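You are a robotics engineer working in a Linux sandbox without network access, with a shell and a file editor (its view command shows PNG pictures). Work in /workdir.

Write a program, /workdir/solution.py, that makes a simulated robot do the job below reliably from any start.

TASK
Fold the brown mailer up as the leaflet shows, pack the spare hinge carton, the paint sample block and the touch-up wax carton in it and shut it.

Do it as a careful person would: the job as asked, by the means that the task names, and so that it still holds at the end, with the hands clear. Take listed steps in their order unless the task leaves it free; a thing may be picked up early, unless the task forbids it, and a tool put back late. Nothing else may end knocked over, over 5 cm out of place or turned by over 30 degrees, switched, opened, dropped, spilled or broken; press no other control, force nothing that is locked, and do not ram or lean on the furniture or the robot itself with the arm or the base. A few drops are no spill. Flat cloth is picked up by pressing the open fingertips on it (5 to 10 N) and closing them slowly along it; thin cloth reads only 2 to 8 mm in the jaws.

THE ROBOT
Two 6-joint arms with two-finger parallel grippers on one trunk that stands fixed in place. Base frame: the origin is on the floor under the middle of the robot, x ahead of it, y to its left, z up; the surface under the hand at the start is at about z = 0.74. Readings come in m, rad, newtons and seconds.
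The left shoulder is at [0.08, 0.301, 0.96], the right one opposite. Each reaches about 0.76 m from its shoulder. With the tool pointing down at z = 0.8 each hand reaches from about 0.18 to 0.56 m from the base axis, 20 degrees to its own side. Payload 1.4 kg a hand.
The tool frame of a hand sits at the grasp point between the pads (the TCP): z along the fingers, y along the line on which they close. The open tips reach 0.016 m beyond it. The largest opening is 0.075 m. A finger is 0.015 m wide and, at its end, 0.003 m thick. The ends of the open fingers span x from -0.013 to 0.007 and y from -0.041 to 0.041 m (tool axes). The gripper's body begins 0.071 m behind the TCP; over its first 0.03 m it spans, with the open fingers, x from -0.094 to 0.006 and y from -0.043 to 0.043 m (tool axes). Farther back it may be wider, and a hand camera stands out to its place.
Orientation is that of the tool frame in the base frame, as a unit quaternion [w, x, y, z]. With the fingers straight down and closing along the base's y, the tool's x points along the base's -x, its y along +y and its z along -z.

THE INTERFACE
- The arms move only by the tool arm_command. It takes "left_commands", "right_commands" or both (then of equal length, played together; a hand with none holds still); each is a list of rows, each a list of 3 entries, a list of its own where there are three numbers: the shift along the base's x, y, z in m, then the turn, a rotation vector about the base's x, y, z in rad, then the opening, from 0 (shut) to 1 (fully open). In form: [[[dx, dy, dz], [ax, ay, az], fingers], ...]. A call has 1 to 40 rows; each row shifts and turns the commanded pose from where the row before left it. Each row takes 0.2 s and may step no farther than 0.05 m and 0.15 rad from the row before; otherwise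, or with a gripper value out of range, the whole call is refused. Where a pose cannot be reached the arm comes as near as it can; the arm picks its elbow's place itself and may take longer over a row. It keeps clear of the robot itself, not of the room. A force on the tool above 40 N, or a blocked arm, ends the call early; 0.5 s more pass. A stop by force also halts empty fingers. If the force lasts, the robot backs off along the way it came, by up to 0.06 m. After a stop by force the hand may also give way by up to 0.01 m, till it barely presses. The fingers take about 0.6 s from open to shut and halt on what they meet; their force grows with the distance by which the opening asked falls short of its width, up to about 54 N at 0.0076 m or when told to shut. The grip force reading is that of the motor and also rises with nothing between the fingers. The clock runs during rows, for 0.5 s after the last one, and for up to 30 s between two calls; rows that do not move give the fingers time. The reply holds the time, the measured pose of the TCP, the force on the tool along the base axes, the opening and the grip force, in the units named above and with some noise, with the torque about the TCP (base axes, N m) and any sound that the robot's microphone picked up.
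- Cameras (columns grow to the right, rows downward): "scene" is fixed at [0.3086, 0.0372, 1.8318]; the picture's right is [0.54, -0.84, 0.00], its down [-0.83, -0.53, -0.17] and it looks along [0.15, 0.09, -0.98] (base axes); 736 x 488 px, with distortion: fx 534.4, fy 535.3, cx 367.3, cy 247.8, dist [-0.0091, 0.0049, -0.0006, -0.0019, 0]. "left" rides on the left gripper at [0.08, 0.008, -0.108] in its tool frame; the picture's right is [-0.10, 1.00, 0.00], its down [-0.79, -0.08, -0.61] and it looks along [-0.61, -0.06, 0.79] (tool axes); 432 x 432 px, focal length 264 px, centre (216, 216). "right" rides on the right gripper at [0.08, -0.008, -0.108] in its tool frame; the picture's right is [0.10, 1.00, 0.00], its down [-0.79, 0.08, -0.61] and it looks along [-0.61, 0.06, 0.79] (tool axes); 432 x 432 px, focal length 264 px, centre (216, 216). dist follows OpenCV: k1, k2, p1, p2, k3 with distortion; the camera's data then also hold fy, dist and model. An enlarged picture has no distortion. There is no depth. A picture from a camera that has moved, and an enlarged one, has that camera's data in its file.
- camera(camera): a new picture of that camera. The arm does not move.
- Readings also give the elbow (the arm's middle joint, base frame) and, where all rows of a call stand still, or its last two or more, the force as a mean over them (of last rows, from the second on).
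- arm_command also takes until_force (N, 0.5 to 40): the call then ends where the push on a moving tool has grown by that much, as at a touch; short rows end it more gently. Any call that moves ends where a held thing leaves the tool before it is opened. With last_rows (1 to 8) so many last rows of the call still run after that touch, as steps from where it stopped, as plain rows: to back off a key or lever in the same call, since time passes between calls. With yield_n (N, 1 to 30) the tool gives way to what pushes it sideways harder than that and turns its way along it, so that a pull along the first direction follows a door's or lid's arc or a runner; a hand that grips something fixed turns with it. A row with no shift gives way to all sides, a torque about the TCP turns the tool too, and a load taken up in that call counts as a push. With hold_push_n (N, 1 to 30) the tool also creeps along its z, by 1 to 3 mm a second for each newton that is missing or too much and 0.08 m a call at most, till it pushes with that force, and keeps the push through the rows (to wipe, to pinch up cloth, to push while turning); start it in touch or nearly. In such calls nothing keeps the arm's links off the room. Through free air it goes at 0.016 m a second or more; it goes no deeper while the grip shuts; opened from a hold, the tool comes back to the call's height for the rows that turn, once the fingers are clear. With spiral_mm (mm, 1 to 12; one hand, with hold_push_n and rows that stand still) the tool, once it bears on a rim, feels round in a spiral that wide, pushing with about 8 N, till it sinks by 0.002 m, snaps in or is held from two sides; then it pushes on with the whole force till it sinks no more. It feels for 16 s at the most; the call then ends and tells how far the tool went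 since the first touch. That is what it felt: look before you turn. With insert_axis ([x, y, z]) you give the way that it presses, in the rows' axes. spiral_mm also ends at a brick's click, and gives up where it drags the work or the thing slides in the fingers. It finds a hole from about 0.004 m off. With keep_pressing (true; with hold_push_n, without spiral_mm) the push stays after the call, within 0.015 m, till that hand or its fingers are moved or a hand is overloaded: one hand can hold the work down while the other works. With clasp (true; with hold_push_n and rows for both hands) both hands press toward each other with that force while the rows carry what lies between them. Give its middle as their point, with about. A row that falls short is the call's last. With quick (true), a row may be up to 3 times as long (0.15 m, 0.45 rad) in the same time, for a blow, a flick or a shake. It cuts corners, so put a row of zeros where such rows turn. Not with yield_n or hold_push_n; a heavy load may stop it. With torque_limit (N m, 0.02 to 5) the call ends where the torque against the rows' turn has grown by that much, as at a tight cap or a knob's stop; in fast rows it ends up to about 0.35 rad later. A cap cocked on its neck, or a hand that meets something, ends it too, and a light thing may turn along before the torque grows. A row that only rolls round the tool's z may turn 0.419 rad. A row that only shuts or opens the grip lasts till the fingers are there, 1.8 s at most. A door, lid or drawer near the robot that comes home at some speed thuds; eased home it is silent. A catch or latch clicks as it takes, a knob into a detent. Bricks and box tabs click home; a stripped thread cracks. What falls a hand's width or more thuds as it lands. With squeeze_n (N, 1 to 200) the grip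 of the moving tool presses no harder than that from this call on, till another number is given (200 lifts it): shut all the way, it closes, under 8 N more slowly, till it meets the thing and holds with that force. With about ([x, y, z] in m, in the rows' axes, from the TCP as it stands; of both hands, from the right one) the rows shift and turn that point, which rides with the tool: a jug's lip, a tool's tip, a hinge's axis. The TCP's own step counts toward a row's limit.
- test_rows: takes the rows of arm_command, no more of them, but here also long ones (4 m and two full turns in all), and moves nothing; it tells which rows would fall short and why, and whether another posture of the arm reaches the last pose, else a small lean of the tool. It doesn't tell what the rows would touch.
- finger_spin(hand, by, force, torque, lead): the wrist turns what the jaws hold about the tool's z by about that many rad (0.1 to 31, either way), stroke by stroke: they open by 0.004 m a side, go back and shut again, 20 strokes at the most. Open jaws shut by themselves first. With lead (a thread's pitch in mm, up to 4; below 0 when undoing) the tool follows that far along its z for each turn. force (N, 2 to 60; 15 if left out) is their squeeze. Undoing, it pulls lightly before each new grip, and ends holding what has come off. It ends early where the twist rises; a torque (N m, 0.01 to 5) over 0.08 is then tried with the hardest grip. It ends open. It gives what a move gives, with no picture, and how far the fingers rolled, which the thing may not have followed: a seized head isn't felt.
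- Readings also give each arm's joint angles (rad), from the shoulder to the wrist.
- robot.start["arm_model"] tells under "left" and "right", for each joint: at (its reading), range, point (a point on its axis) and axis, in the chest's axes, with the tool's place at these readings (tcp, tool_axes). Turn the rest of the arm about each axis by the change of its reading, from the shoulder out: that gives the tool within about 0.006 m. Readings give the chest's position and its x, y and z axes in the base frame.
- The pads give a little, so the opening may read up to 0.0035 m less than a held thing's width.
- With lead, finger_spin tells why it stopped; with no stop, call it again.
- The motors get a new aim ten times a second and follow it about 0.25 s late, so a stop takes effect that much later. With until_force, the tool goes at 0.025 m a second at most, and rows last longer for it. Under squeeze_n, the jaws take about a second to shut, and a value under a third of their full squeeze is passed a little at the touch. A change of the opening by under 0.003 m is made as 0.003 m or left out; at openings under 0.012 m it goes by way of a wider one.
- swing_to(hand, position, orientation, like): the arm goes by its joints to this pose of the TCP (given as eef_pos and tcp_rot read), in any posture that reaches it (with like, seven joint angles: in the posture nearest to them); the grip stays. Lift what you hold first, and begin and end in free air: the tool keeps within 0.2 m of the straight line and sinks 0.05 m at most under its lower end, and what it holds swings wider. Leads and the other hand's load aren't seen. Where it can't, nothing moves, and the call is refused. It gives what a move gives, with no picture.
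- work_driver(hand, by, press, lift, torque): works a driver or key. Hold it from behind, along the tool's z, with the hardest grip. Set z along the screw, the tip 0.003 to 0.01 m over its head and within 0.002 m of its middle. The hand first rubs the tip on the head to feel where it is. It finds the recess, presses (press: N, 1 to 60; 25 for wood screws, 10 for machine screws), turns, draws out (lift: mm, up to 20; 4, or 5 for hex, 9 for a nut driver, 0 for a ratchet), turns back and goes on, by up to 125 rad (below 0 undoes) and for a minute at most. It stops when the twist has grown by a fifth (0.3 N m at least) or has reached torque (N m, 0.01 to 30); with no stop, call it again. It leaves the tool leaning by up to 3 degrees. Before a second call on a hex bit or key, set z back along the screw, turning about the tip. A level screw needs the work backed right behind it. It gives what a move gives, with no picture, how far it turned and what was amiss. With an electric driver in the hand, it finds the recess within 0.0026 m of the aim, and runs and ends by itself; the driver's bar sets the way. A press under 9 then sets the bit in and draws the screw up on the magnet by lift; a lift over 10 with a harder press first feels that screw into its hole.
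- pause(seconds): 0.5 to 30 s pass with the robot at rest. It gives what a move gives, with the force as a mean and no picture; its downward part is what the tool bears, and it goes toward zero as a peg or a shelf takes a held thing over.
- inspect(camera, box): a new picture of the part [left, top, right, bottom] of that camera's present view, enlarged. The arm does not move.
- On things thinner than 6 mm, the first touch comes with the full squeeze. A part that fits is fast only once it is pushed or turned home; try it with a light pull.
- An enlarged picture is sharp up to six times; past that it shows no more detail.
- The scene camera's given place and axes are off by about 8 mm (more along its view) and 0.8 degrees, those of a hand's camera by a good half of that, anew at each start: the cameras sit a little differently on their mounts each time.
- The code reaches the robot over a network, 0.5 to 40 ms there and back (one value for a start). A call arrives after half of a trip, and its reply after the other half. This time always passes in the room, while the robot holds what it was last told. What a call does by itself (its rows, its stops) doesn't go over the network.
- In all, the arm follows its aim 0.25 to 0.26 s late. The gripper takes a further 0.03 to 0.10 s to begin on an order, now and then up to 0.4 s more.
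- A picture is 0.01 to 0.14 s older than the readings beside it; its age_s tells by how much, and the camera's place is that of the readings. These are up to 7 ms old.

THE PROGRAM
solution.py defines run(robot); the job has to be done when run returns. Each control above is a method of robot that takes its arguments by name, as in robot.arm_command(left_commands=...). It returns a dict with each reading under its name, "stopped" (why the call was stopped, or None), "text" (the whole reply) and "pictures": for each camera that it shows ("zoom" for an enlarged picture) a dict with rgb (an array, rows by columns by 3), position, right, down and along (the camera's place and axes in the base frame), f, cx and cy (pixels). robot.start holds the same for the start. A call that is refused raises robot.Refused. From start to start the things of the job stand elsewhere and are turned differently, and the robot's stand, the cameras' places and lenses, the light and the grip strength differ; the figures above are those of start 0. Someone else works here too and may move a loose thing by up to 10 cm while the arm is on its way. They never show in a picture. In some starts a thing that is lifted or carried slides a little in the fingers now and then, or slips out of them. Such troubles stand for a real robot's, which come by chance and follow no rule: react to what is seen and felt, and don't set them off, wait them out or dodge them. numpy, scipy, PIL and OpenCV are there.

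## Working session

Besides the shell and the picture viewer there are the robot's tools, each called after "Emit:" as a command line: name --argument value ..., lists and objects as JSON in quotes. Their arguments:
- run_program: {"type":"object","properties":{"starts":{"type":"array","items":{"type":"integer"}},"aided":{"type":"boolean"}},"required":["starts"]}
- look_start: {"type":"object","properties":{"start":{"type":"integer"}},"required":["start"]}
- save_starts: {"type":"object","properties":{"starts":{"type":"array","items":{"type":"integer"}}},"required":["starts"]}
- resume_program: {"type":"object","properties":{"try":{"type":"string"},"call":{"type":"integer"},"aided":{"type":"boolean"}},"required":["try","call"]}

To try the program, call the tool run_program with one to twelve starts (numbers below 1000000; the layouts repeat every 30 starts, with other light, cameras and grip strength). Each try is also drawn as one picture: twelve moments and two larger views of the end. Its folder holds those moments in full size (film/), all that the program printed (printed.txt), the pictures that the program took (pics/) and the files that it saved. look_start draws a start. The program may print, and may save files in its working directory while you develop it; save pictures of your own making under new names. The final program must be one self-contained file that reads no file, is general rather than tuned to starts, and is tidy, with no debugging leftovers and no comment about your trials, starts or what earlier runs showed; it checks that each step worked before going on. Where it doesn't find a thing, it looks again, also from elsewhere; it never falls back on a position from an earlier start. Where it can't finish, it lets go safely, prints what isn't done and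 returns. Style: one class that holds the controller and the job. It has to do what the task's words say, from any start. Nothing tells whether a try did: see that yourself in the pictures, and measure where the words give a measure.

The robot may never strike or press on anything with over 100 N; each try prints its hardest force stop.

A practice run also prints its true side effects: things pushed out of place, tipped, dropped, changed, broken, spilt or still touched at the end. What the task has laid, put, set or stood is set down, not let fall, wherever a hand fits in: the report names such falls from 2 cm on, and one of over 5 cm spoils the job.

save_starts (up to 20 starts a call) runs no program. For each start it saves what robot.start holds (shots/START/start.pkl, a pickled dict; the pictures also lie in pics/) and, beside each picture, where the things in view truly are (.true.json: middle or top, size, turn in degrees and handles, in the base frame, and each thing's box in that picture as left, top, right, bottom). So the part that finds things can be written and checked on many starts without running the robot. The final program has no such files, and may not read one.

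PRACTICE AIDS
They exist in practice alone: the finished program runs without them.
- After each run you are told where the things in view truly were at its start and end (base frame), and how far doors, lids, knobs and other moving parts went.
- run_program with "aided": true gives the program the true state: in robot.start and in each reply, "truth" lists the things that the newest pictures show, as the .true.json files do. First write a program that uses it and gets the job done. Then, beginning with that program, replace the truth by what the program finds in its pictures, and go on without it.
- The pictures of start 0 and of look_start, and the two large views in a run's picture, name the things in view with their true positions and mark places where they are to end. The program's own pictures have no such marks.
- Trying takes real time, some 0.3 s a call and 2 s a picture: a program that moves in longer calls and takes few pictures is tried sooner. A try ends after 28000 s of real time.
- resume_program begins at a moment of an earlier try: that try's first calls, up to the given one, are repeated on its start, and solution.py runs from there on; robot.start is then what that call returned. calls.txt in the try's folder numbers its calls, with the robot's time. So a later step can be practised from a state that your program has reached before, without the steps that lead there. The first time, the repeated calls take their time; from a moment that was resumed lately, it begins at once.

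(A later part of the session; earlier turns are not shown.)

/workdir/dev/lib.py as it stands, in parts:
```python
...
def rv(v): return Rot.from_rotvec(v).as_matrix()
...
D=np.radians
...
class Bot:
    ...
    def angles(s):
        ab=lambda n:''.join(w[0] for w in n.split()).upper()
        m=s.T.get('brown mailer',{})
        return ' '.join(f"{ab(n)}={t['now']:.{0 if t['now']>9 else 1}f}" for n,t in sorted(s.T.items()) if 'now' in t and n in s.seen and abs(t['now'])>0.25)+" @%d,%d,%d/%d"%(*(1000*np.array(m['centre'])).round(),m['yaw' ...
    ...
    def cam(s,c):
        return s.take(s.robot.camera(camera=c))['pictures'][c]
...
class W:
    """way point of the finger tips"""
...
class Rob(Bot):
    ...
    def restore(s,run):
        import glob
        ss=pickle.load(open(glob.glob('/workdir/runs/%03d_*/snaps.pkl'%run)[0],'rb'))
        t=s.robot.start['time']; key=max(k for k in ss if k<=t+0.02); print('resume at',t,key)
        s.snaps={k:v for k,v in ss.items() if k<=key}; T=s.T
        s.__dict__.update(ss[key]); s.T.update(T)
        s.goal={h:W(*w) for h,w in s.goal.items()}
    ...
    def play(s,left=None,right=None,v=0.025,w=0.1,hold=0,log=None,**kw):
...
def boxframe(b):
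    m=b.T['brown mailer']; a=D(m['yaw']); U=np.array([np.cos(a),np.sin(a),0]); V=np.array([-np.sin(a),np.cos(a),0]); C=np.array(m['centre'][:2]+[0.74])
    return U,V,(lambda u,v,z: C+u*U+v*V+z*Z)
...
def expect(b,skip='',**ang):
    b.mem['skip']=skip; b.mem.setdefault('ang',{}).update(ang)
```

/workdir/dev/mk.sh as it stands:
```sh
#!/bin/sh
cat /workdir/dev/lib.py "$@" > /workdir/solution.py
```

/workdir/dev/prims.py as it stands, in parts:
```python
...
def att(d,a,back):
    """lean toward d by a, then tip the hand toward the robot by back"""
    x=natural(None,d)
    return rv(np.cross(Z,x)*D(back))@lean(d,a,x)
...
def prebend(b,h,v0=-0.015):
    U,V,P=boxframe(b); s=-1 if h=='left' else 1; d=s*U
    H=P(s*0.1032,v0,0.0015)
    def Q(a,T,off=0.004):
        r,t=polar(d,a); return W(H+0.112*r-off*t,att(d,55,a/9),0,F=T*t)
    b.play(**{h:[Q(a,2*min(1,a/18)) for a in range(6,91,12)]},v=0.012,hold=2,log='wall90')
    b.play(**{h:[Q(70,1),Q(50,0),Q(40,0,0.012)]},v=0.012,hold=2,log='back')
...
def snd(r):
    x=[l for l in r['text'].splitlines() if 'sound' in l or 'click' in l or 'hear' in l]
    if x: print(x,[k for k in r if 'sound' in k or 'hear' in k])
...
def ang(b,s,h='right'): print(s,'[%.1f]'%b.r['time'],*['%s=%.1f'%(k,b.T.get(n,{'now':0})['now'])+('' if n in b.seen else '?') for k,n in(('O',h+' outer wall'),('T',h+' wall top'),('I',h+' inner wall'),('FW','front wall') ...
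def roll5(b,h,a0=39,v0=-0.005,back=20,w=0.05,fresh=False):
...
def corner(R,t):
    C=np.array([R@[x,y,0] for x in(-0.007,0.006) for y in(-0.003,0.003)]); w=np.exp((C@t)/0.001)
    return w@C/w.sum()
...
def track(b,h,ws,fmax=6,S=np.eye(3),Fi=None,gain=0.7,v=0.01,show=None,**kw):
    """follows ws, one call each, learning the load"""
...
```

```bash
cd /workdir; for f in g4 g5 j5 h13 h15 geo dry; do echo "--- $f"; cat dev/$f.py; done; cat runs/082_start16/printed.txt | tail -50
```

```text
--- g4
def main(robot):
    b=Rob(robot); b.restore(37); U,V,P=boxframe(b); L,F='left','right'
    HB=P(0,0.0615,0.0015)
    sweep(b,L,HB,V,[(2,0.228,55),(22,0.225,76),(22,0.13,78)],0.15)
    sweep(b,L,HB,V,[(22,0.13,78),(46,0.13,72)],0.33)
    p=b.goal[L].p
    b.play(left=[W(P(0,0.22,0.055),slant(L,V,76)),W(P(0,0.33,0.05)),W(P(0,0.33,0.15),slant(L,V,15)),W(P(0,0.13,0.14))],v=0.03,log='off')
    rise(b,F,0.05,-0.16*V)
    press(b,L,P(0,0.10,0.003),slant(L,V,15),5,up=0.05)
    u0=-0.035
    under(b,F,P(u0,-0.0615,0),-V,0.0645)
    rise(b,L,0.04)
    press(b,L,P(u0,0.005,0.003),slant(L,V,28),22)
    U,V,P=boxframe(b)
    H=P(u0,-0.0615,0.0015)
    sweep(b,F,H,-V,[(5,0.052,55),(45,0.052,55)],0.33,2,v=0.008)
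    sweep(b,F,H,-V,[(45,0.052,55),(90,0.05,55)],0.33,0,v=0.008)
    sweep(b,F,H,-V,[(90,0.05,55),(120,0.05,60)],0.33,0,v=0.008)
    sweep(b,F,H,-V,[(120,0.05,60),(143,0.05,65)],0.45,0,v=0.008)
    b.cam('right')
    rise(b,L,0.04); 
    b.play(left=[W(P(0,0.13,0.14)),W(P(0,0.33,0.15)),W(P(0,0.33,0.05),slant(L,V,76))],v=0.03,log='round')
    U,V,P=boxframe(b); HB=P(u0,0.0615,0.0015)
    sweep(b,L,HB,V,[(10,0.26,76),(22,0.13,78)],0.1)
    sweep(b,L,HB,V,[(22,0.13,78),(90,0.13,60)],0.33)
    sweep(b,L,HB,V,[(90,0.13,60),(120,0.13,50)],0.33)
    sweep(b,L,HB,V,[(120,0.13,50),(148,0.13,40)],0.35)
    b.zoom(P(0,0.0,0),0.3)
--- g5
def main(robot):
    b=Rob(robot); b.restore(42); U,V,P=boxframe(b); L,F='left','right'; u0=-0.035
    HB=P(u0,0.0615,0.0015); HF=P(u0,-0.0615,0.0015)
    sweep(b,L,HB,V,[(38,0.12,78),(65,0.11,72),(75,0.048,68)],0.3)
    sweep(b,L,HB,V,[(75,0.048,68),(115,0.05,55)],0.33)
    sweep(b,L,HB,V,[(115,0.05,55),(143,0.052,45)],0.4,v=0.008)
    b.play(left=W(F=-10*Z-4*V,n=3),hold=2,log='down')
    b.take(robot.pause(seconds=10)); print(b.angles())
    b.cam('left')
    b.play(left=unfold(L,HB,V,0.05,45,60),right=unfold(F,HF,-V,0.05,65,60),hold=2,log='away')
    b.cam('scene'); print(b.angles())
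    b.zoom(P(0,0.0,0),0.3); b.cam('left')
--- j5
def main(robot):
    b=Rob(robot); b.restore(43); U,V,P=boxframe(b); L,F='left','right'; R=F; u0=-0.035
    HB=P(u0,0.0615,0.0015); HF=P(u0,-0.0615,0.0015)
    b.play(left=[W(F=-20*Z-6*V,n=3),W(F=-24*Z-7*V)],right=[W(F=-16*Z+5*V,n=3),W(R=slant(F,-V,30),F=-16*Z+5*V)],w=0.06,hold=15,log='lidback')
    b.play(left=W(F=-26*Z-8*V),right=W(R=slant(F,-V,55),F=-26*Z+8*V),w=0.06,hold=5,log='down')
    b.take(robot.pause(seconds=10)); print(b.angles())
    b.play(left=unfold(L,HB,V,0.05,45,60),right=unfold(F,HF,-V,0.05,55,60),hold=2,log='away')
    away(b,R); away(b,L,0.36)
    shift_item(b,R,'touch-up wax carton',(0.32,-0.45)); away(b,R)
    carry(b,R,(0.41,-0.02),-55,-1); fake(b,(0.41,-0.02),-55)
    p=b.goal[R].p; b.play(right=W(p+[-0.02,-0.07,0.02]))
    carry(b,R,(0.405,0),-88,1); fake(b,(0.405,0),-90)
    away(b,R,0.28); b.cam('scene')
    hold_in(b,L); ear(b,R,1); ear(b,R,-1); b.cam(R); print(b.angles())
    leave_in(b,L); away(b,L)
    hold_in(b,R); ear(b,L,1); ear(b,L,-1); b.cam(L); print(b.angles())
    back_up(b,L); home(b,L); leave_in(b,R); away(b,R)
    side_under(b,R)
    roll5(b,R,a0=6,fresh=True)
--- h13
def main(robot):
    b=Rob(robot); b.restore(54); U,V,P=boxframe(b); L,R='left','right'; d=U; h=R
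    expect(b,"ROW RWT RIW RFE RBE LFE LBE FW",FW=90,BW=83)
    def G(uo,z,w,la,F=(0,0,0),back=30,v0=0.0,n=None):
        "outer finger bears on the wall's top"
        R=att(d,la,back); y=R[:,1]*np.sign(R[:,1]@d)
        return W(P(s*(uo+max(0,(0.066-z)*np.tan(D(-la)))),v0,z)-y*w/2,R,w/0.075,F=F,n=n)
    s=1
    p=b.goal[L].p; b.play(left=[W(g=0.4,F=b.goal[L].F,n=4)],hold=1); b.play(left=[W(p-0.018*U+0.012*Z,n=3),W(p+0.05*Z-0.025*U),W(p+0.08*Z-0.15*U+0.03*V)],v=0.02); ang(b,'Loff')
    for z,w,la in((0.028,0.033,-3),(0.024,0.027,-5),(0.02,0.022,-6),(0.02,0.018,-6),(0.02,0.0145,-6),(0.02,0.008,-6)):
        snd(b.play(right=[G(0.105,z,w,la,-2*Z-1*d,n=5)],hold=2,squeeze_n=10)); ang(b,'w%.0f'%(w*1000))
    snd(b.play(right=[W(g=0.6,n=6)],hold=2)); ang(b,'free')
--- h15
def main(robot):
    b=Rob(robot); b.restore(71); U,V,P=boxframe(b); L,R='left','right'; h=R; d=U
    expect(b,"ROW RWT RIW RFE RBE L",FW=86,BW=83)
    Q=lambda z,back,w,F=(0,0,0),v=0.034,n=None: W(P(0.105-w/2,v,z),att(d,0,back),w/0.075,F=F,n=n)
    b.play(right=[Q(0.032,48,0.028,v=0.02)],v=0.006,w=0.06,hold=1); ang(b,'lean'); U,V,P=boxframe(b)
    b.mem['at']={R:-0.087}
    for f in(3,20):
        snd(b.play(right=[Q(0.02,48,0.028,-f*Z,n=4,v=0.025)],hold=1)); ang(b,'palm%d'%f)
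    snd(b.play(right=[Q(0.02,48,0.01,-8*Z,n=3,v=0.025)],hold=0,squeeze_n=30)); ang(b,'w10')
    snd(b.play(right=[W(g=0,F=-8*Z,n=4),W(F=-22*Z,n=4)],hold=2,squeeze_n=30)); ang(b,'shut')
    snd(b.play(right=[W(g=0.2,F=-22*Z,n=5)],hold=2)); ang(b,'open')
    snd(b.play(right=[W(F=-28*Z,n=5)],hold=2)); ang(b,'palm28')
    snd(b.play(right=[W(n=3),W(g=0.6,n=4)],v=0.015,hold=2)); ang(b,'free')
--- geo
"""card panels and hand shapes for offline clearance checks"""
import numpy as np
from scipy.spatial.transform import Rotation as Rot
from scipy.spatial import cKDTree
def _p(name,parent,hinge,out,pts): return name,(parent,np.array(hinge)/1e3,np.array(out,float),np.array(pts)/1e3)
PAN=dict([_p('B',None,(0,0),(0,1),[(-103,-61.5),(103,-61.5),(103,61.5),(-103,61.5)]),
 _p('FW','B',(0,-61.5),(0,-1),[(-100,-61.5),(100,-61.5),(100,-126),(-100,-126)]),
 _p('BW','B',(0,61.5),(0,1),[(-100,61.5),(100,61.5),(100,126.3),(-100,126.3)]),
 _p('L','BW',(0,126.3),(0,1),[(-92,126.3),(92,126.3),(92,246.1),(-92,246.1)]),
 _p('TF','L',(0,246.1),(0,1),[(-87,246.1),(87,246.1),(87,285),(82,298),(69,303),(-69,303),(-82,298),(-87,285)])])
for n,s in(('L',-1),('R',1)):
    m=lambda pts,t=1:[(s*a,t*b) for a,b in pts]
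    ear=[(100,124.5),(132,122.5),(157,109),(157,68),(154,64.8),(100,64.5)]
    PAN.update([_p(n+'FE','FW',(s*100,0),(s,0),m(ear,-1)),_p(n+'BE','BW',(s*100,0),(s,0),m(ear)),
     _p(n+'LW','L',(s*92,0),(s,0),m([(92,238),(147,219),(147,178),(136,158),(122,142),(107,131),(92,128)])),
     _p(n+'OW','B',(s*103.2,0),(s,0),m([(103.2,-62.8),(168.2,-62.8),(168.2,62.8),(103.2,62.8)])),
     _p(n+'WT',n+'OW',(s*168.2,0),(s,0),m([(168.2,-59.5),(175.2,-59.5),(175.2,59.5),(168.2,59.5)])),
     _p(n+'IW',n+'WT',(s*175.2,0),(s,0),m([(175.2,-59.5),(237.7,-56.5),(237.7,56.5),(175.2,59.5)]))])
def frames(ang):
    F={}
    for n,(par,h,o,pts) in PAN.items():
        if par is None: F[n]=(np.eye(3),np.array([0,0,0.0015])); continue
        R0,t0=F[par]; ax=np.cross([*o,0],[0,0,1]); Q=Rot.from_rotvec(ax*np.radians(ang.get(n,0))).as_matrix(); h=np.array([*h,0])
        F[n]=(R0@Q,t0+R0@(h-Q@h))
    return F
def dist(n,F,X):
    R,t=F[n]; Y=(X-t)@R; P=PAN[n][3]; a=P; b=np.roll(P,-1,0); e=b-a
    d=Y[:,None,:2]-a; k=np.clip((d*e).sum(-1)/(e*e).sum(-1),0,1); de=np.linalg.norm(d-k[...,None]*e,axis=-1).min(1)
    cr=e[:,0]*d[...,1]-e[:,1]*d[...,0]; ins=(cr>=0).all(1)|(cr<=0).all(1)
    return np.hypot(np.where(ins,0,de),Y[:,2])-0.0015
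def cyl(a,b,r,st=0.007):
    a,b=np.array(a,float),np.array(b,float); L=np.linalg.norm(b-a); z=(b-a)/L; x=np.cross(z,[0.3,0.5,0.8]); x/=np.linalg.norm(x); y=np.cross(z,x)
    th=np.linspace(0,2*np.pi,max(4,int(2*np.pi*r/st)),endpoint=False)
    return (a+np.linspace(0,L,int(L/st)+2)[:,None,None]*z+r*(np.cos(th)[:,None]*x+np.sin(th)[:,None]*y)).reshape(-1,3)
def hand(w):
    H={'tip':[],'fing':[],'plate':[]}
    for t in np.arange(0,0.0871,0.003):
        x0=max(-0.094,-0.007-max(0,t-0.005)*1.05); th=min(0.024,0.003+0.268*t)
        for sg in(-1,1):
            for x,k in((0.006,'fing'),(x0,'plate'),((x0+0.006)/2,'fing')):
                for y in(w/2,w/2+th): H['tip' if t<0.01 else k].append((x,sg*y,0.016-t))
    Y=max(0.045,w/2+0.024)
    g=np.array([(x,y,z) for x in np.linspace(-0.094,0.006,15) for y in np.linspace(-Y,Y,15) for z in np.linspace(-0.101,-0.071,5)])
    H['body']=g[(np.abs(g[:,0]+0.044)>0.049)|(np.abs(g[:,1])>Y-1e-6)|(g[:,2]>-0.072)]
    H['motor']=cyl((-0.044,0,-0.1),(-0.044,0,-0.2),0.029)
    H['cam']=np.r_[cyl((0.074,0,-0.12),(0.102,0,-0.12),0.016),cyl((-0.015,0,-0.12),(0.074,0,-0.12),0.005)]
    return {k:np.array(v) for k,v in H.items()}
_H={}
def cloud(A,q,g):
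    p,R,P,Ax=A.fk(q); w=round(g*0.075,3)
    if w not in _H: _H[w]=hand(w)
    C={k:p+v@R.T for k,v in _H[w].items()}
    C['wrist']=np.r_[cyl(P[4],P[4]+0.053*Ax[4],0.03),cyl(P[3]-0.035*Ax[3],P[3]+0.035*Ax[3],0.031),cyl(P[4]+0.02*Ax[4],P[3],0.025)]
    C['arm']=cyl(P[3],P[3]+0.6*(P[2]-P[3]),0.028,0.012)
    return C
--- dry
"""dry.py [start] [time]: runs solution.py on a fake robot (kinematics and clearance only)"""
import sys,pickle,json,numpy as np,os,io,contextlib
sys.path.insert(0,'/workdir'); sys.path.insert(0,'/workdir/dev'); os.makedirs('/tmp/dry',exist_ok=True); os.chdir('/tmp/dry')
import solution as S, geo
from scipy.spatial import cKDTree
from scipy.spatial.transform import Rotation as Rot
st=int(sys.argv[1]) if len(sys.argv)>1 else 16
class Fake:
    Refused=RuntimeError
    def __init__(s):
        s.start=pickle.load(open(f'/workdir/shots/{st}/start.pkl','rb'))
        s.start['truth']=json.load(open(f'/workdir/shots/{st}/pics/000_scene.true.json'))['things']
        s.start['time']=float(sys.argv[2]) if len(sys.argv)>2 else 0
        s.r=dict(s.start); s.r.pop('truth')
        if s.start['time']: s.start['truth']=[]
    def arm_command(s,**kw):
        s.r=dict(s.r)
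        for h in('left','right'):
            rows=kw.get(h+'_commands')
            if not rows: continue
            n=len(rows)
            b=S.BOT; g=b.goal[h]
            s.r[h+'_eef_pos']=list(g.p-0.016*g.R[:,2]); q=Rot.from_matrix(g.R).as_quat(); s.r[h+'_tcp_rot']=[q[3],*q[:3]]
        s.r['time']+=0.2*n+0.5
        return s.r
    def camera(s,camera): return dict(s.r,pictures={camera:s.start['pictures'][camera]})
    def inspect(s,camera,box): return dict(s.r,pictures={'zoom':s.start['pictures'][camera]})
    def pause(s,seconds): return s.r
o=S.Rob.__init__
def init(s,r): o(s,r); S.BOT=s; s.check=check
def check(b,qs,log):
    ab=lambda n:''.join(w[0] for w in n.split()).upper()
    ang={ab(n):t['now'] for n,t in b.T.items() if 'now' in t}; ang.update(b.mem.get('ang',{}))
    F=geo.frames(ang); U,V,P=S.boxframe(b); B=np.stack([U,V,S.Z],1); hit={}
    skip=b.mem.get('skip','').split()
    n=len(next(iter(qs.values())))
    for i in range(n):
        C={h:geo.cloud(b.A[h],*(qs[h][i] if h in qs else (b.q[h],b.g[h]))) for h in b.A}
        for h in qs:
            for k,X in C[h].items():
                Y=(X-P(0,0,0))@B
                if k!='tip' and Y[:,2].min()<0.004: hit[h[0],k,'table']=min(hit.get((h[0],k,'table'),(9,)),(Y[:,2].min(),i))
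                for pn in geo.PAN:
                    if pn in skip or (k=='tip' and pn=='B'): continue
                    d=geo.dist(pn,F,Y).min()
                    if d<0.007: hit[h[0],k,pn]=min(hit.get((h[0],k,pn),(9,)),(max(d,0),i))
        d=cKDTree(np.concatenate(list(C['left'].values()))).query(np.concatenate(list(C['right'].values())),distance_upper_bound=0.03)[0].min()
        if d<0.03: hit['l','r','']=min(hit.get(('l','r',''),(9,)),(d,i))
    if hit: print('IK~',log or sys._getframe(2).f_code.co_name+':%d'%sys._getframe(2).f_lineno,' '.join(f'{h}.{k}/{p}={d*1000:.0f}@{i+1}' for (h,k,p),(d,i) in hit.items()),'of',n)
S.Rob.__init__=init
buf=io.StringIO()
with contextlib.redirect_stdout(buf): S.run(Fake())
L=buf.getvalue().splitlines(); print(len(L),'lines;',*[l for l in L if l.startswith(('IK','halt'))],'| last: '+str([l[:12] for l in L[-2:]]),sep='\n')
resume at 89.1 89.1
lidback[95.5] l: e[ -2  -3 -16] F[ 0  3 19] r: e[ -9  -7 -18] F[-3 -3  9] BW=143 FW=140 LBE=-15.4 LFE=-8.9 L=-20.9 RBE=-15.4 TF=-3.3 @428,-71,741/0
down[98.6] l: e[ -2  -4 -18] F[ 1  2 19] r: e[-13  -6 -27] F[ 1 -3 20] BW=146 FW=144 LBE=-22.1 LFE=-16.7 L=-4.3 RBE=-22.1 TF=-1.4 @428,-71,741/0
BW=148 FW=147 LBE=-28.9 LFE=-25.1 L=-7.1 RBE=-28.9 TF=-1.4 @428,-71,741/0
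away[115.1] l: e[-1  1 -4] F[ 2 -1 -3] r: e[-1  0  0] F[-3  2  2] BW=88 FW=88 LBE=-13.6 LFE=-10.8 L=-1.3 RBE=-13.6 TF=-1.3 @427,-65,741/2
grip[129.0] r: e[-3 -1 -3] F[0 0 2] w29.2 BW=88 FW=88 LBE=-13.6 LFE=-10.8 L=-1.3 @427,-65,741/2
put[134.7] r: e[ 0 -3 -1] F[ 0  1 -2] BW=88 FW=88 LBE=-13.6 LFE=-10.8 L=-1.3 TF=-1.3 @427,-65,741/2
pinch[144.6] r: e[-3  4  1] F[-1 -1  3] w2.7 BW=86 FW=83 LFE=-10.7 L=-1.3 RBE=-13.4 TF=-1.3 @433,-64,741/-3
carried[149.2] r: e[7 0 3] F[4 1 1] w2.7 BW=79 FW=86 LBE=-13.4 LFE=-10.7 L=-1.6 RBE=-13.4 @424,-36,742/-59
free[151.5] r: e[ 4  0 -4] F[ 1  0 -2] BW=79 FW=86 LFE=-10.7 L=-1.6 RBE=-13.4 TF=-1.3 @424,-36,741/-59
pinch[164.3] r: e[ 3 -1 -4] F[1 0 3] w2.4 BW=79 FW=87 LBE=-13.4 LFE=-10.7 L=-1.6 RBE=-13.4 @418,-42,741/-62
carried[167.6] r: e[-1  3 -1] F[-2 -3  1] w2.4 BW=79 FW=88 LBE=-13.4 LFE=-10.7 LOW=1.5 L=-1.6 RBE=-13.4 @403,-4,744/-92 t1
free[169.9] r: e[0 1 0] F[ 0  0 -2] BW=79 FW=88 LFE=-10.7 L=-1.6 RBE=-13.4 TF=-1.3 @404,-4,741/-92
hold[180.3] l: e[-1  0 -1] F[-3  3 17] BW=79 FW=88 LBE=-13.4 LFE=-10.7 LOW=0.5 L=-1.6 RFE=-10.8 @404,-4,741/-92
BW=78 FW=88 LBE=-13.3 LFE=-10.7 LOW=0.5 RBE=154 RFE=-10.8 @404,-4,741/-92
earback[207.9] r: e[0 0 0] F[-1  1 -1] BW=78 FW=88 LBE=-13.3 LFE=-10.7 LOW=0.5 RBE=92 RFE=-10.8 @404,-4,741/-92
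earback[227.3] r: e[-6  1 -1] F[ 2  1 -2] BW=78 FW=76 LBE=-13.3 LFE=-10.7 LOW=0.5 RBE=92 RFE=86 @404,-4,741/-92
BW=78 FW=76 LBE=-13.3 LFE=-10.7 LOW=0.5 RBE=92 RFE=86 @404,-4,741/-92
hold[240.5] r: e[-2  4  4] F[-2  0 20] BW=78 FW=76 LFE=-10.7 LOW=0.5 L=-1.6 RBE=92 RFE=86 @404,-4,741/-92
BW=72 FW=76 LBE=138 LFE=-10.7 LOW=0.5 RBE=92 RFE=86 @404,-4,741/-92
earback[268.2] l: e[ 1  1 -1] F[-2  0  0] BW=72 FW=76 LBE=80 LFE=-10.7 LOW=0.5 RBE=92 RFE=86 @404,-4,741/-92
earback[287.8] l: e[-3 -1 -2] F[ 3 -1 -2] BW=72 FW=75 LBE=80 LFE=90 LOW=0.5 RBE=92 RFE=86 @404,-4,741/-92
BW=72 FW=75 LBE=80 LFE=90 LOW=0.5 RBE=92 RFE=86 @404,-4,741/-92
wallup BW=91 FW=75 LBE=80 LFE=90 LOW=0.5 L=-6.8 RBE=92 RFE=86 @404,-4,741/-92
walloff[300.4] l: e[-2  0  0] F[ 2  2 -2] BW=88 FW=75 LBE=80 LOW=0.5 RBE=92 RFE=86 @404,-4,741/-92
pinch[316.3] l: e[ 1  3 -3] F[0 1 3] w2.7 BW=86 FW=85 LBE=80 LFE=90 L=-3.1 RBE=92 RFE=86 @397,0,741/-88
up[318.2] l: e[ 1  1 -3] F[-1  0 -3] w2.7 BW=82 FW=71 LBE=80 LFE=90 L=-3.1 RBE=92 RFE=86 @406,-5,757/-89 t15
under[323.1] r: e[-6 -1 -9] F[ 3 -3 -2] BW=81 FW=72 LBE=80 LFE=90 RBE=92 RFE=86 ROW=0.7 @404,0,758/-88 t14
down[325.0] l: e[ 2  6 -2] F[-4  4  2] w3.2 BW=81 FW=92 LBE=80 LFE=90 RBE=92 RFE=86 RIW=3.4 ROW=5.5 RWT=3.8 @403,1,742/-88 t1
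open[327.4] l: e[ 3 -2 -3] F[ 0  0 -2] BW=81 FW=88 LBE=80 LFE=90 LOW=0.3 L=-3.0 RBE=92 RFE=86 RIW=3.4 ROW=4.9 RWT=3.6 @403,2,743/-88 t1
hold[335.0] l: e[-2  1 -2] F[-2  2 19] BW=81 FW=88 LBE=80 LFE=90 LOW=0.6 RBE=92 RFE=86 RIW=3.2 ROW=6.2 RWT=3.5 @403,3,741/-88
wall60 [338.2] O=55.3 T=8.4 I=7.5 FW=87.7 BW=81.0 FE=85.7 BE=91.5 t 0 [ 4 -2 -1] w50.0 [-2  5  4]
wall90 [340.3] O=81.1 T=7.3 I=6.6 FW=87.2 BW=81.0 FE=88.6 BE=91.5 t 0 [ 3 -2 -2] w50.0 [-6  1 -3]
over [342.9] O=90.2 T=59.1 I=13.3 FW=87.2 BW=81.1 FE=89.7 BE=92.1 t 0 [4 1 2] w50.2 [-8  5 -2]
down [345.8] O=90.4 T=76.2 I=48.6 FW=87.2 BW=82.2 FE=90.0 BE=94.4 t 0 [-3 -4  4] w39.4 [-4 12  0]
down2 [347.9] O=89.2 T=75.4 I=73.8 FW=87.2 BW=82.5 FE=89.5 BE=90.7 t 0 [-2 -2  3] w36.6 [-8 11 -6]
```

View /workdir/start0/pics/000_scene.png

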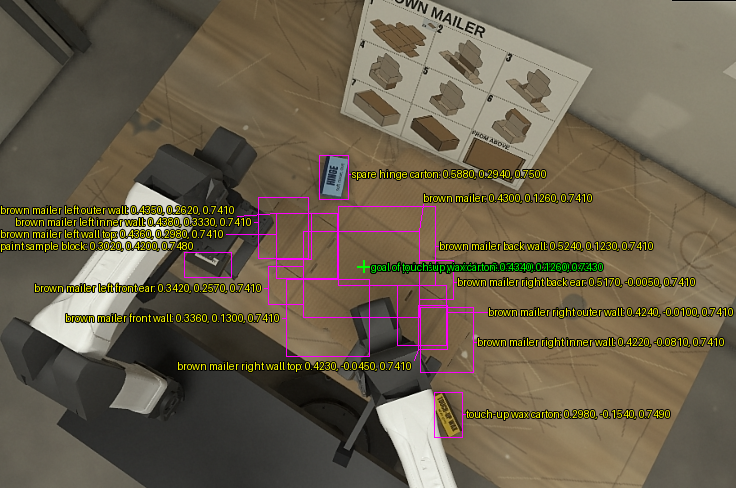

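```bash
cd /workdir; tail -32 runs/082_start16/calls.txt | cut -c1-150; cat > dev/k1.py <<'E'
def main(robot):
    b=Rob(robot); b.restore(82); U,V,P=boxframe(b); L,R='left','right'; d=U; h=R; s=1
    prebend(b,R); p=b.goal[R].p; b.play(right=[W(p+0.04*d+0.02*Z),W(p+0.05*d+0.09*Z)],v=0.03)
    U,V,P=boxframe(b)
    Rr=att(d,50,0)@rv(Z*s*D(38)); o=corner(Rr,-V)
    Q=lambda v,F=0,u=0.082,z=0.036: W(P(s*u,v,z)-o,Rr,0,F=-F*V)
    b.play(**{h:[Q(0.0,u=0.26,z=0.13),Q(0.10,u=0.22,z=0.11),Q(0.105,u=0.12,z=0.05),Q(0.10)]},v=0.03,w=0.14)
    track(b,h,[Q(0.08),Q(0.07,1),Q(0.063,2),Q(0.059,2.5),Q(0.057,2.5)],fmax=4.5,gain=0.5); print('wallup',b.angles())
    b.play(**{h:[Q(0.063,0.5),Q(0.077)]},v=0.003)
    b.play(**{h:[Q(0.10),Q(0.105,u=0.12,z=0.05),Q(0.10,u=0.22,z=0.11),Q(0.0,u=0.26,z=0.13)]},v=0.03,log='walloff')
    roll5(b,R,a0=39)
E
sh dev/mk.sh dev/prims.py dev/k1.py; python3 dev/dry.py 16 335.0
```

```text
137 284.1 s arm_command
138 284.9 s arm_command
139 287.8 s arm_command
140 289.3 s arm_command
141 289.4 s camera
142 292.1 s arm_command
143 293.0 s arm_command
144 293.9 s arm_command
145 294.6 s arm_command
146 295.4 s arm_command
147 296.2 s arm_command
148 298.1 s arm_command
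149 300.4 s arm_command
150 302.7 s arm_command
151 305.0 s arm_command
152 307.8 s arm_command
153 310.7 s arm_command
154 316.3 s arm_command
155 318.2 s arm_command
156 320.3 s arm_command
157 323.1 s arm_command
158 325.0 s arm_command
159 327.4 s arm_command
160 330.9 s arm_command
161 332.2 s arm_command
162 333.4 s arm_command
163 335.0 s arm_command
164 338.2 s arm_command
165 340.3 s arm_command
166 342.9 s arm_command
167 345.8 s arm_command
168 347.9 s arm_command
21
lines;
IK~ wall90 r.tip/RIW=0@2 r.fing/RIW=0@1 r.plate/RIW=0@1 of 16
IK~ track:666 r.fing/BW=6@2 r.fing/RBE=6@2 of 2
IK~ track:666 r.tip/BW=0@1 r.fing/BW=0@1 r.fing/RBE=0@1 r.fing/RLW=4@1 r.body/RLW=0@1 of 1
IK~ track:666 r.tip/BW=0@1 r.tip/RBE=5@1 r.fing/BW=0@1 r.fing/L=4@1 r.fing/RBE=0@1 r.fing/RLW=0@1 r.body/RLW=0@1 of 1
IK~ track:666 r.tip/BW=0@1 r.tip/RBE=4@1 r.fing/BW=0@1 r.fing/L=6@1 r.fing/RBE=0@1 r.fing/RLW=2@1 r.plate/BW=5@1 r.plate/RBE=5@1 r.body/RLW=0@1 of 1
IK~ track:666 r.tip/BW=0@1 r.tip/RBE=2@1 r.fing/BW=0@1 r.fing/RBE=0@1 r.fing/RLW=4@1 r.plate/BW=3@1 r.plate/RBE=3@1 r.body/RLW=0@1 of 1
IK~ main:705 r.tip/BW=0@1 r.tip/RBE=5@1 r.fing/BW=0@1 r.fing/L=4@2 r.fing/RBE=0@1 r.fing/RLW=0@2 r.plate/BW=6@1 r.plate/RBE=6@1 r.body/RLW=0@1 of 7
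IK~ roll5:561 r.tip/RIW=0@8 of 8
IK~ roll5:562 r.tip/RIW=7@1 of 13
IK~ roll5:564 r.tip/RBE=7@8 of 8
IK~ roll5:565 r.tip/RFE=2@4 r.tip/RBE=7@1 r.fing/RFE=6@10 of 10
IK~ roll5:566 r.tip/RFE=2@1 r.fing/RFE=3@2 r.plate/RBE=5@6 l.r/=28@6 of 6
| last: ['IK~ roll5:56', 'down2 [370.7']
```

Emit:
resume_program --try "082_start16" --call 163 --aided true

```text
start 16: the program ran to its end; ended at 371 s after 17 calls; force stops 0; side effects: spares is still touched; spares right side is still touched; spares right inner is still touched; picture: runs/083_start16/film.png
truly, at the start (base frame, m): brown mailer middle [0.429, -0.071, 0.741], turned 0.0 degrees; spare hinge carton middle [0.408, 0.501, 0.75], turned -63.0 degrees; brown mailer inside top [0.429, -0.067, 0.743], turned 0.0 degrees; paint sample block middle [0.252, 0.528, 0.748], turned -93.0 degrees; touch-up wax carton middle [0.399, -0.301, 0.749], turned 15.0 degrees; brown mailer left wall top middle [0.257, -0.071, 0.741], turned to 0.0 degrees (shut 90.0, open 0.0); brown mailer left outer wall middle [0.293, -0.071, 0.741], turned to 0.0 degrees (shut 90.0, open 0.0); brown mailer left inner wall middle [0.222, -0.071, 0.741], turned to 0.0 degrees (shut 90.0, open 0.0); brown mailer left back ear middle [0.301, 0.021, 0.741], turned to 0.0 degrees (shut 90.0, open 0.0); brown mailer left front ear middle [0.302, -0.164, 0.741], turned to -0.0 degrees (shut 90.0, open 0.0); brown mailer back wall middle [0.429, 0.023, 0.741], turned to -0.0 degrees (shut 90.0, open 0.0); brown mailer left lid wing middle [0.312, 0.116, 0.741], turned to 0.0 degrees (shut 90.0, open 0.0); brown mailer front wall middle [0.429, -0.165, 0.741], turned to 0.0 degrees (shut 90.0, open 0.0); brown mailer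 lid middle [0.429, 0.115, 0.741], turned to -0.0 degrees (shut 90.0, open 0.0); brown mailer right outer wall middle [0.565, -0.071, 0.741], turned to 0.0 degrees (shut 90.0, open 0.0); brown mailer right back ear middle [0.556, 0.022, 0.741], turned to 0.0 degrees (shut 90.0, open 0.0)
truly, at the end (base frame, m): brown mailer middle [0.403, 0.003, 0.741], turned -88.0 degrees; spare hinge carton middle [0.408, 0.501, 0.75], turned -63.0 degrees; brown mailer inside top [0.407, 0.003, 0.743], turned -88.0 degrees; paint sample block middle [0.252, 0.528, 0.748], turned -93.0 degrees; brown mailer right inner wall middle [0.406, -0.076, 0.778], turned to 49.0 degrees (shut 90.0, open 0.0); brown mailer right outer wall middle [0.407, -0.1, 0.774], turned to 90.3 degrees (shut 90.0, open 0.0); brown mailer right front ear middle [0.371, -0.098, 0.774], turned to 89.9 degrees (shut 90.0, open 0.0); brown mailer right wall top middle [0.407, -0.096, 0.806], turned to 99.3 degrees (shut 90.0, open 0.0); brown mailer front wall middle [0.34, 0.001, 0.774], turned to 86.8 degrees (shut 90.0, open 0.0); brown mailer left front ear middle [0.364, 0.102, 0.774], turned to 89.9 degrees (shut 90.0, open 0.0); brown mailer back wall middle [0.466, 0.005, 0.774], turned to 87.9 degrees (shut 90.0, open 0.0); brown mailer left back ear middle [0.435, 0.109, 0.774], turned to 80.3 degrees (shut 90.0, open 0.0); brown mailer left outer wall middle [0.398, 0.139, 0.742], turned to 0.5 degrees (shut 90.0, open 0.0); brown mailer right lid wing middle [0.477, -0.111, 0.867], turned to -0.0 degrees (shut 90.0, open 0.0); brown mailer left wall top middle [0.397, 0.175, 0.742], turned to 0.0 degrees (shut 90.0, open 0.0); brown mailer lid middle [0.473, 0.006, 0.866], turned to -3.5 degrees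 (shut 90.0, open 0.0)
truly, parts that move: brown mailer left wall top turns from 90 (shut) to 0 (open) degrees: 0 at the start, 0 to 0 on the way, 0 at the end; brown mailer left outer wall turns from 90 (shut) to 0 (open) degrees: 0 at the start, 0 to 1.5 on the way, 0.5 at the end; brown mailer left inner wall turns from 90 (shut) to 0 (open) degrees: 0 at the start, 0 to 0 on the way, 0 at the end; brown mailer left back ear turns from 90 (shut) to 0 (open) degrees: 0 at the start, -28.9 to 143 on the way, 80.3 at the end; brown mailer left front ear turns from 90 (shut) to 0 (open) degrees: -0 at the start, -25.1 to 169.3 on the way, 89.9 at the end; brown mailer back wall turns from 90 (shut) to 0 (open) degrees: -0 at the start, -0 to 148.3 on the way, 87.9 at the end; brown mailer left lid wing turns from 90 (shut) to 0 (open) degrees: 0 at the start, 0 to 0.2 on the way, 0.2 at the end; brown mailer front wall turns from 90 (shut) to 0 (open) degrees: 0 at the start, 0 to 147 on the way, 86.8 at the end
resume at 335.0 335.0
wall90[339.1] r: e[-2  3  2] F[ 4 -2 -1] BW=81 FW=87 LBE=80 LFE=90 LOW=0.6 RBE=92 RIW=6.8 ROW=81 RWT=7.5 @403,3,741/-88
back[342.3] r: e[0 1 0] F[-3  2  1] BW=81 FW=87 LBE=80 LFE=90 LOW=0.6 RBE=92 RIW=1.5 ROW=39 RWT=1.5 @403,3,741/-88
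wallup BW=92 FW=87 LBE=80 LFE=90 LOW=0.5 L=-2.8 RBE=92 RIW=0.8 ROW=32 RWT=0.6 @403,3,741/-88
walloff[356.3] r: e[2 3 0] F[ 4  0 -2] BW=88 FW=87 LBE=80 LFE=90 LOW=0.5 L=-2.8 RBE=92 RIW=0.8 RWT=0.6 @403,3,741/-88
wall90 [363.8] O=84.6 T=4.2 I=3.4 FW=86.8 BW=88.0 FE=85.7? BE=91.5 t 0 [ 4 -1 -1] w49.6 [-5  3 -3]
over [366.4] O=90.4 T=57.8 I=13.3 FW=86.8 BW=88.0 FE=85.7? BE=91.5 t 0 [3 1 2] w50.0 [-9  5 -1]
down [369.3] O=90.4 T=99.5 I=21.2 FW=86.8 BW=88.0 FE=85.7? BE=91.1 t 0 [-3 -4  5] w40.1 [-4 12 -1]
down2 [371.5] O=90.3 T=99.3 I=49.0 FW=86.8 BW=87.9 FE=85.7? BE=90.5 t 0 [-3 -2  3] w35.5 [-7 11 -6]
```

```bash
cd /workdir; cat > dev/k2.py <<'E'
def main(robot):
    b=Rob(robot); b.restore(83); U,V,P=boxframe(b); L,R='left','right'; d=U; h=R; s=1
    expect(b,"ROW RWT RIW RFE RBE LFE LBE FW")
    def G(uo,z,w,la,F=(0,0,0),back=20,v0=-0.005,n=None):
        R=att(d,la,back); y=R[:,1]*np.sign(R[:,1]@d)
        return W(P(s*uo,v0,z)-y*w/2,R,w/0.075,F=F,n=n)
    for z,w,la in((0.03,0.03,0),(0.026,0.024,0),(0.022,0.019,0),(0.02,0.015,0),(0.02,0.011,0),(0.02,0.005,0)):
        snd(b.play(right=[G(0.105,z,w,la,-3*Z-1*d,n=5)],hold=2,squeeze_n=20)); ang(b,'w%.0f'%(w*1000))
    b.cam(R)
    snd(b.play(right=[W(F=-15*Z,n=4)],hold=2)); ang(b,'press')
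    snd(b.play(right=[W(n=3),W(g=0.6,n=6)],hold=2)); ang(b,'free')
    b.cam(R)
E
sh dev/mk.sh dev/prims.py dev/k2.py; tail -1 runs/083_start16/calls.txt
```

```text
180 371.5 s arm_command
```

Emit:
resume_program --try "083_start16" --call 180 --aided true

```text
start 16: the program ran to its end; ended at 388 s after 10 calls; force stops 0; side effects: spares is still touched; spares right inner is still touched; picture: runs/084_start16/film.png
truly, at the start (base frame, m): brown mailer middle [0.429, -0.071, 0.741], turned 0.0 degrees; spare hinge carton middle [0.408, 0.501, 0.75], turned -63.0 degrees; brown mailer inside top [0.429, -0.067, 0.743], turned 0.0 degrees; paint sample block middle [0.252, 0.528, 0.748], turned -93.0 degrees; touch-up wax carton middle [0.399, -0.301, 0.749], turned 15.0 degrees; brown mailer left wall top middle [0.257, -0.071, 0.741], turned to 0.0 degrees (shut 90.0, open 0.0); brown mailer left outer wall middle [0.293, -0.071, 0.741], turned to 0.0 degrees (shut 90.0, open 0.0); brown mailer left inner wall middle [0.222, -0.071, 0.741], turned to 0.0 degrees (shut 90.0, open 0.0); brown mailer left back ear middle [0.301, 0.021, 0.741], turned to 0.0 degrees (shut 90.0, open 0.0); brown mailer left front ear middle [0.302, -0.164, 0.741], turned to -0.0 degrees (shut 90.0, open 0.0); brown mailer back wall middle [0.429, 0.023, 0.741], turned to -0.0 degrees (shut 90.0, open 0.0); brown mailer left lid wing middle [0.312, 0.116, 0.741], turned to 0.0 degrees (shut 90.0, open 0.0); brown mailer front wall middle [0.429, -0.165, 0.741], turned to 0.0 degrees (shut 90.0, open 0.0); brown mailer lid middle [0.429, 0.115, 0.741], turned to -0.0 degrees (shut 90.0, open 0.0); brown mailer right outer wall middle [0.565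, -0.071, 0.741], turned to 0.0 degrees (shut 90.0, open 0.0); brown mailer right back ear middle [0.556, 0.022, 0.741], turned to 0.0 degrees (shut 90.0, open 0.0)
truly, at the end (base frame, m): brown mailer middle [0.403, 0.003, 0.741], turned -88.0 degrees; spare hinge carton middle [0.408, 0.501, 0.75], turned -63.0 degrees; paint sample block middle [0.252, 0.528, 0.748], turned -93.0 degrees; brown mailer right outer wall middle [0.407, -0.101, 0.774], turned to 88.9 degrees (shut 90.0, open 0.0); brown mailer right inner wall middle [0.407, -0.087, 0.777], turned to 87.9 degrees (shut 90.0, open 0.0); brown mailer right front ear middle [0.371, -0.098, 0.774], turned to 89.4 degrees (shut 90.0, open 0.0); brown mailer right wall top middle [0.407, -0.098, 0.807], turned to 78.5 degrees (shut 90.0, open 0.0); brown mailer right back ear middle [0.442, -0.096, 0.774], turned to 89.5 degrees (shut 90.0, open 0.0); brown mailer front wall middle [0.34, 0.001, 0.774], turned to 86.8 degrees (shut 90.0, open 0.0); brown mailer left front ear middle [0.364, 0.101, 0.774], turned to 89.9 degrees (shut 90.0, open 0.0); brown mailer back wall middle [0.466, 0.005, 0.774], turned to 87.8 degrees (shut 90.0, open 0.0); brown mailer left back ear middle [0.435, 0.109, 0.774], turned to 80.3 degrees (shut 90.0, open 0.0); brown mailer left outer wall middle [0.398, 0.139, 0.742], turned to 0.5 degrees (shut 90.0, open 0.0); brown mailer right lid wing middle [0.478, -0.111, 0.867], turned to -0.0 degrees (shut 90.0, open 0.0); brown mailer left wall top middle [0.397, 0.175, 0.742], turned to 0.0 degrees (shut 90.0, open 0.0); brown mailer lid middle [0.473, 0.006, 0.866], turned to -3.5 degrees (shut 90.0, open 0.0)
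truly, parts that move: brown mailer left wall top turns from 90 (shut) to 0 (open) degrees: 0 at the start, 0 to 0 on the way, 0 at the end; brown mailer left outer wall turns from 90 (shut) to 0 (open) degrees: 0 at the start, 0 to 0.6 on the way, 0.5 at the end; brown mailer left inner wall turns from 90 (shut) to 0 (open) degrees: 0 at the start, 0 to 0 on the way, 0 at the end; brown mailer left back ear turns from 90 (shut) to 0 (open) degrees: 0 at the start, 0 to 80.3 on the way, 80.3 at the end; brown mailer left front ear turns from 90 (shut) to 0 (open) degrees: -0 at the start, -0 to 89.9 on the way, 89.9 at the end; brown mailer back wall turns from 90 (shut) to 0 (open) degrees: -0 at the start, -0 to 91.8 on the way, 87.8 at the end; brown mailer left lid wing turns from 90 (shut) to 0 (open) degrees: 0 at the start, 0 to 0.2 on the way, 0.2 at the end; brown mailer front wall turns from 90 (shut) to 0 (open) degrees: 0 at the start, 0 to 88 on the way, 86.8 at the end
resume at 371.5 371.5
w30 [373.4] O=90.3 T=99.2 I=56.8 FW=86.8 BW=87.9 FE=89.9 BE=90.1 t 0 [0 1 2] w30.3 [-6  9 -5]
w24 [375.3] O=89.4 T=98.2 I=62.7 FW=86.8 BW=87.9 FE=89.5 BE=89.5 t 0 [0 2 9] w25.0 [-6 10 -2]
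w19 [377.3] O=89.1 T=94.8 I=67.6 FW=86.8 BW=87.8 FE=89.5 BE=89.5 t 0 [ 0  1 11] w23.6 [-6 12  2]
w15 [379.2] O=89.1 T=91.2 I=72.6 FW=86.8 BW=87.8 FE=89.5 BE=89.5 t 0 [-1  1 12] w22.6 [-6 13  4]
w11 [381.1] O=89.0 T=86.3 I=79.5 FW=86.8 BW=87.8 FE=89.5 BE=89.5 t 0 [1 3 7] w20.9 [-6 14  5]
w5 [383.1] O=89.0 T=80.9 I=87.4 FW=86.8 BW=87.8 FE=89.5 BE=89.5 t 0 [0 3 4] w18.9 [-6 16  5]
press [385.4] O=89.1 T=78.5 I=91.1 FW=86.8 BW=87.8 FE=89.5 BE=89.5 t 0 [ 0  4 14] w17.7 [-8 15  2]
free [388.3] O=88.9 T=78.5 I=87.9 FW=86.8 BW=87.8 FE=89.4 BE=89.5 t 0 [1 2 0] w44.9 [-2  6  4]
```

```bash
cd /workdir; ls runs/084_start16/pics; python3 dev/mont.py 084 '*right*' 3 1300; cat dev/mont.py
```

```text
228_right.json
228_right.png
231_right.json
231_right.png
2 (3900, 1300)
import sys,glob
from PIL import Image,ImageDraw
# mont.py run pattern [cols] [width] [first] [last]
run=sorted(glob.glob('/workdir/runs/%03d_*'%int(sys.argv[1].split('_')[0])+(sys.argv[1].split('_')[1] if '_' in sys.argv[1] else '')))[0]
pats=sys.argv[2].split(',')
fs=sorted(f for p in pats for f in glob.glob(f'{run}/pics/*{p}*.png') if not f.split('/')[-1].startswith('000'))
cols=int(sys.argv[3]) if len(sys.argv)>3 else 3
w=int(sys.argv[4]) if len(sys.argv)>4 else 480
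if len(sys.argv)>5: fs=fs[int(sys.argv[5]):int(sys.argv[6]) if len(sys.argv)>6 else None]
ims=[Image.open(f).convert('RGB') for f in fs]
ims=[im.crop(((im.width-im.height)//2,0,(im.width+im.height)//2,im.height)) if 'zoom' in f else im for im,f in zip(ims,fs)]
ims=[im.resize((w,w*im.height//im.width),Image.LANCZOS) for im in ims]
h=max(im.height for im in ims)
W=Image.new('RGB',(w*cols,h*((len(ims)+cols-1)//cols)))
for i,(im,f) in enumerate(zip(ims,fs)):
    im=im.point(lambda v:min(255,int(255*(v/200)**0.85)))
    ImageDraw.Draw(im).text((3,3),f.split('/')[-1][:-4],fill=(255,255,0)); W.paste(im,((i%cols)*w,(i//cols)*h))
W.save('/tmp/a.png'); print(len(fs),W.size)
```

View /workdir/runs/084_start16/film.png

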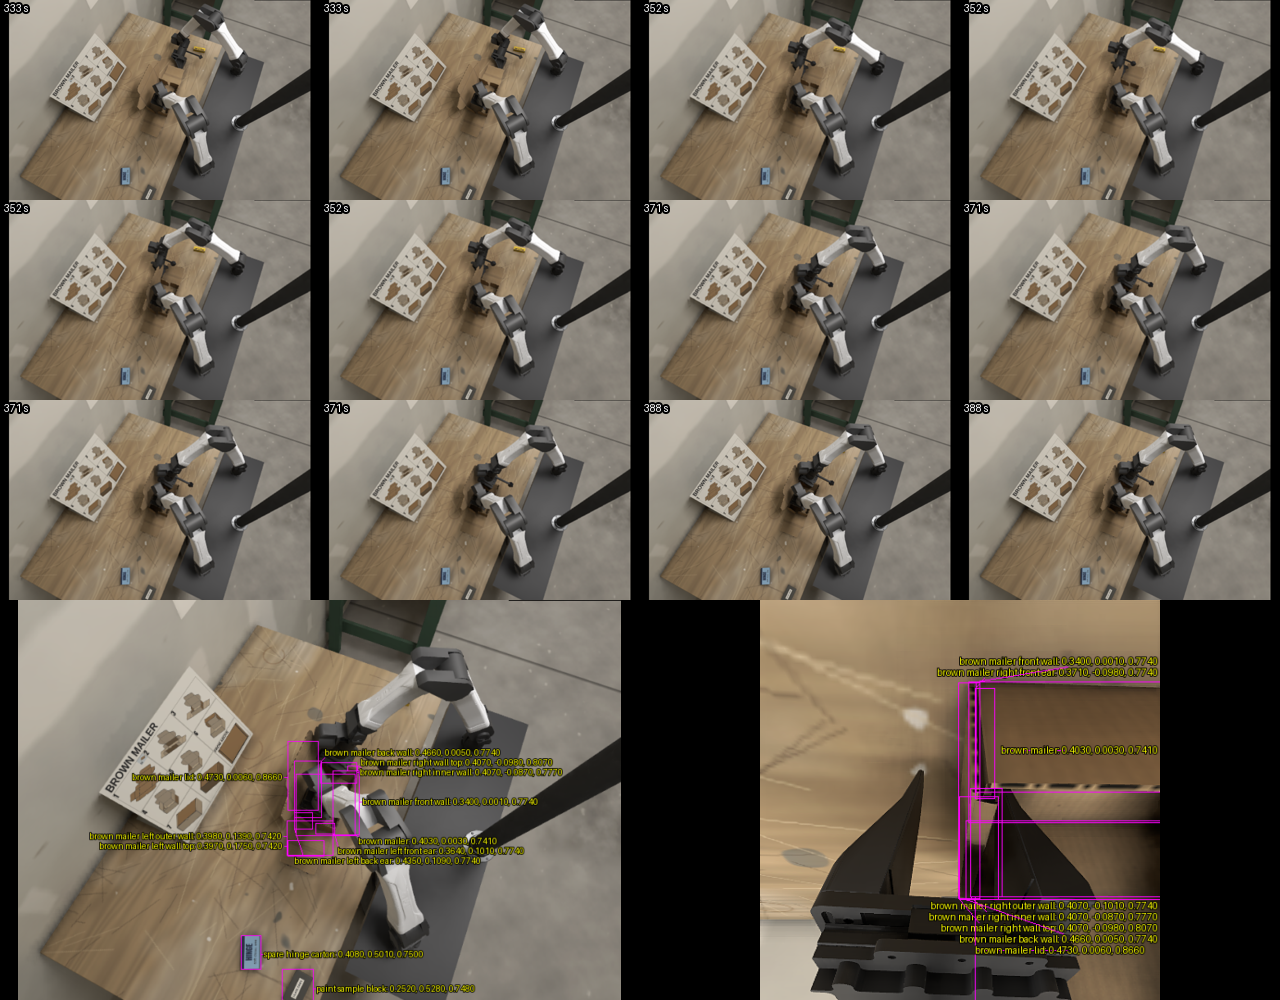

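```bash
cd /workdir; cat > dev/k3.py <<'E'
def main(robot):
    b=Rob(robot); b.restore(84); U,V,P=boxframe(b); L,R='left','right'; d=U; h=R; s=1
    expect(b,"ROW RWT RIW RFE RBE LFE LBE FW")
    snd(b.play(right=[W(g=0,n=5)],hold=2,squeeze_n=20)); ang(b,'shut')
    snd(b.play(right=[W(F=6*Z,n=4)],hold=2)); ang(b,'lift')
    snd(b.play(right=[W(F=0*Z,n=4)],hold=2)); ang(b,'zero')
    snd(b.play(right=[W(F=-15*Z,n=4)],hold=2)); ang(b,'press')
    snd(b.play(right=[W(F=-25*Z,n=4)],hold=2)); ang(b,'press')
    snd(b.play(right=[W(n=3),W(g=1,n=6)],hold=2)); ang(b,'free')
    b.cam(R)
E
sh dev/mk.sh dev/prims.py dev/k3.py; tail -11 runs/084_start16/calls.txt
```

```text
180 371.5 s arm_command
181 373.4 s arm_command
182 375.3 s arm_command
183 377.3 s arm_command
184 379.2 s arm_command
185 381.1 s arm_command
186 383.1 s arm_command
187 383.1 s camera
188 385.4 s arm_command
189 388.3 s arm_command
190 388.3 s camera
```

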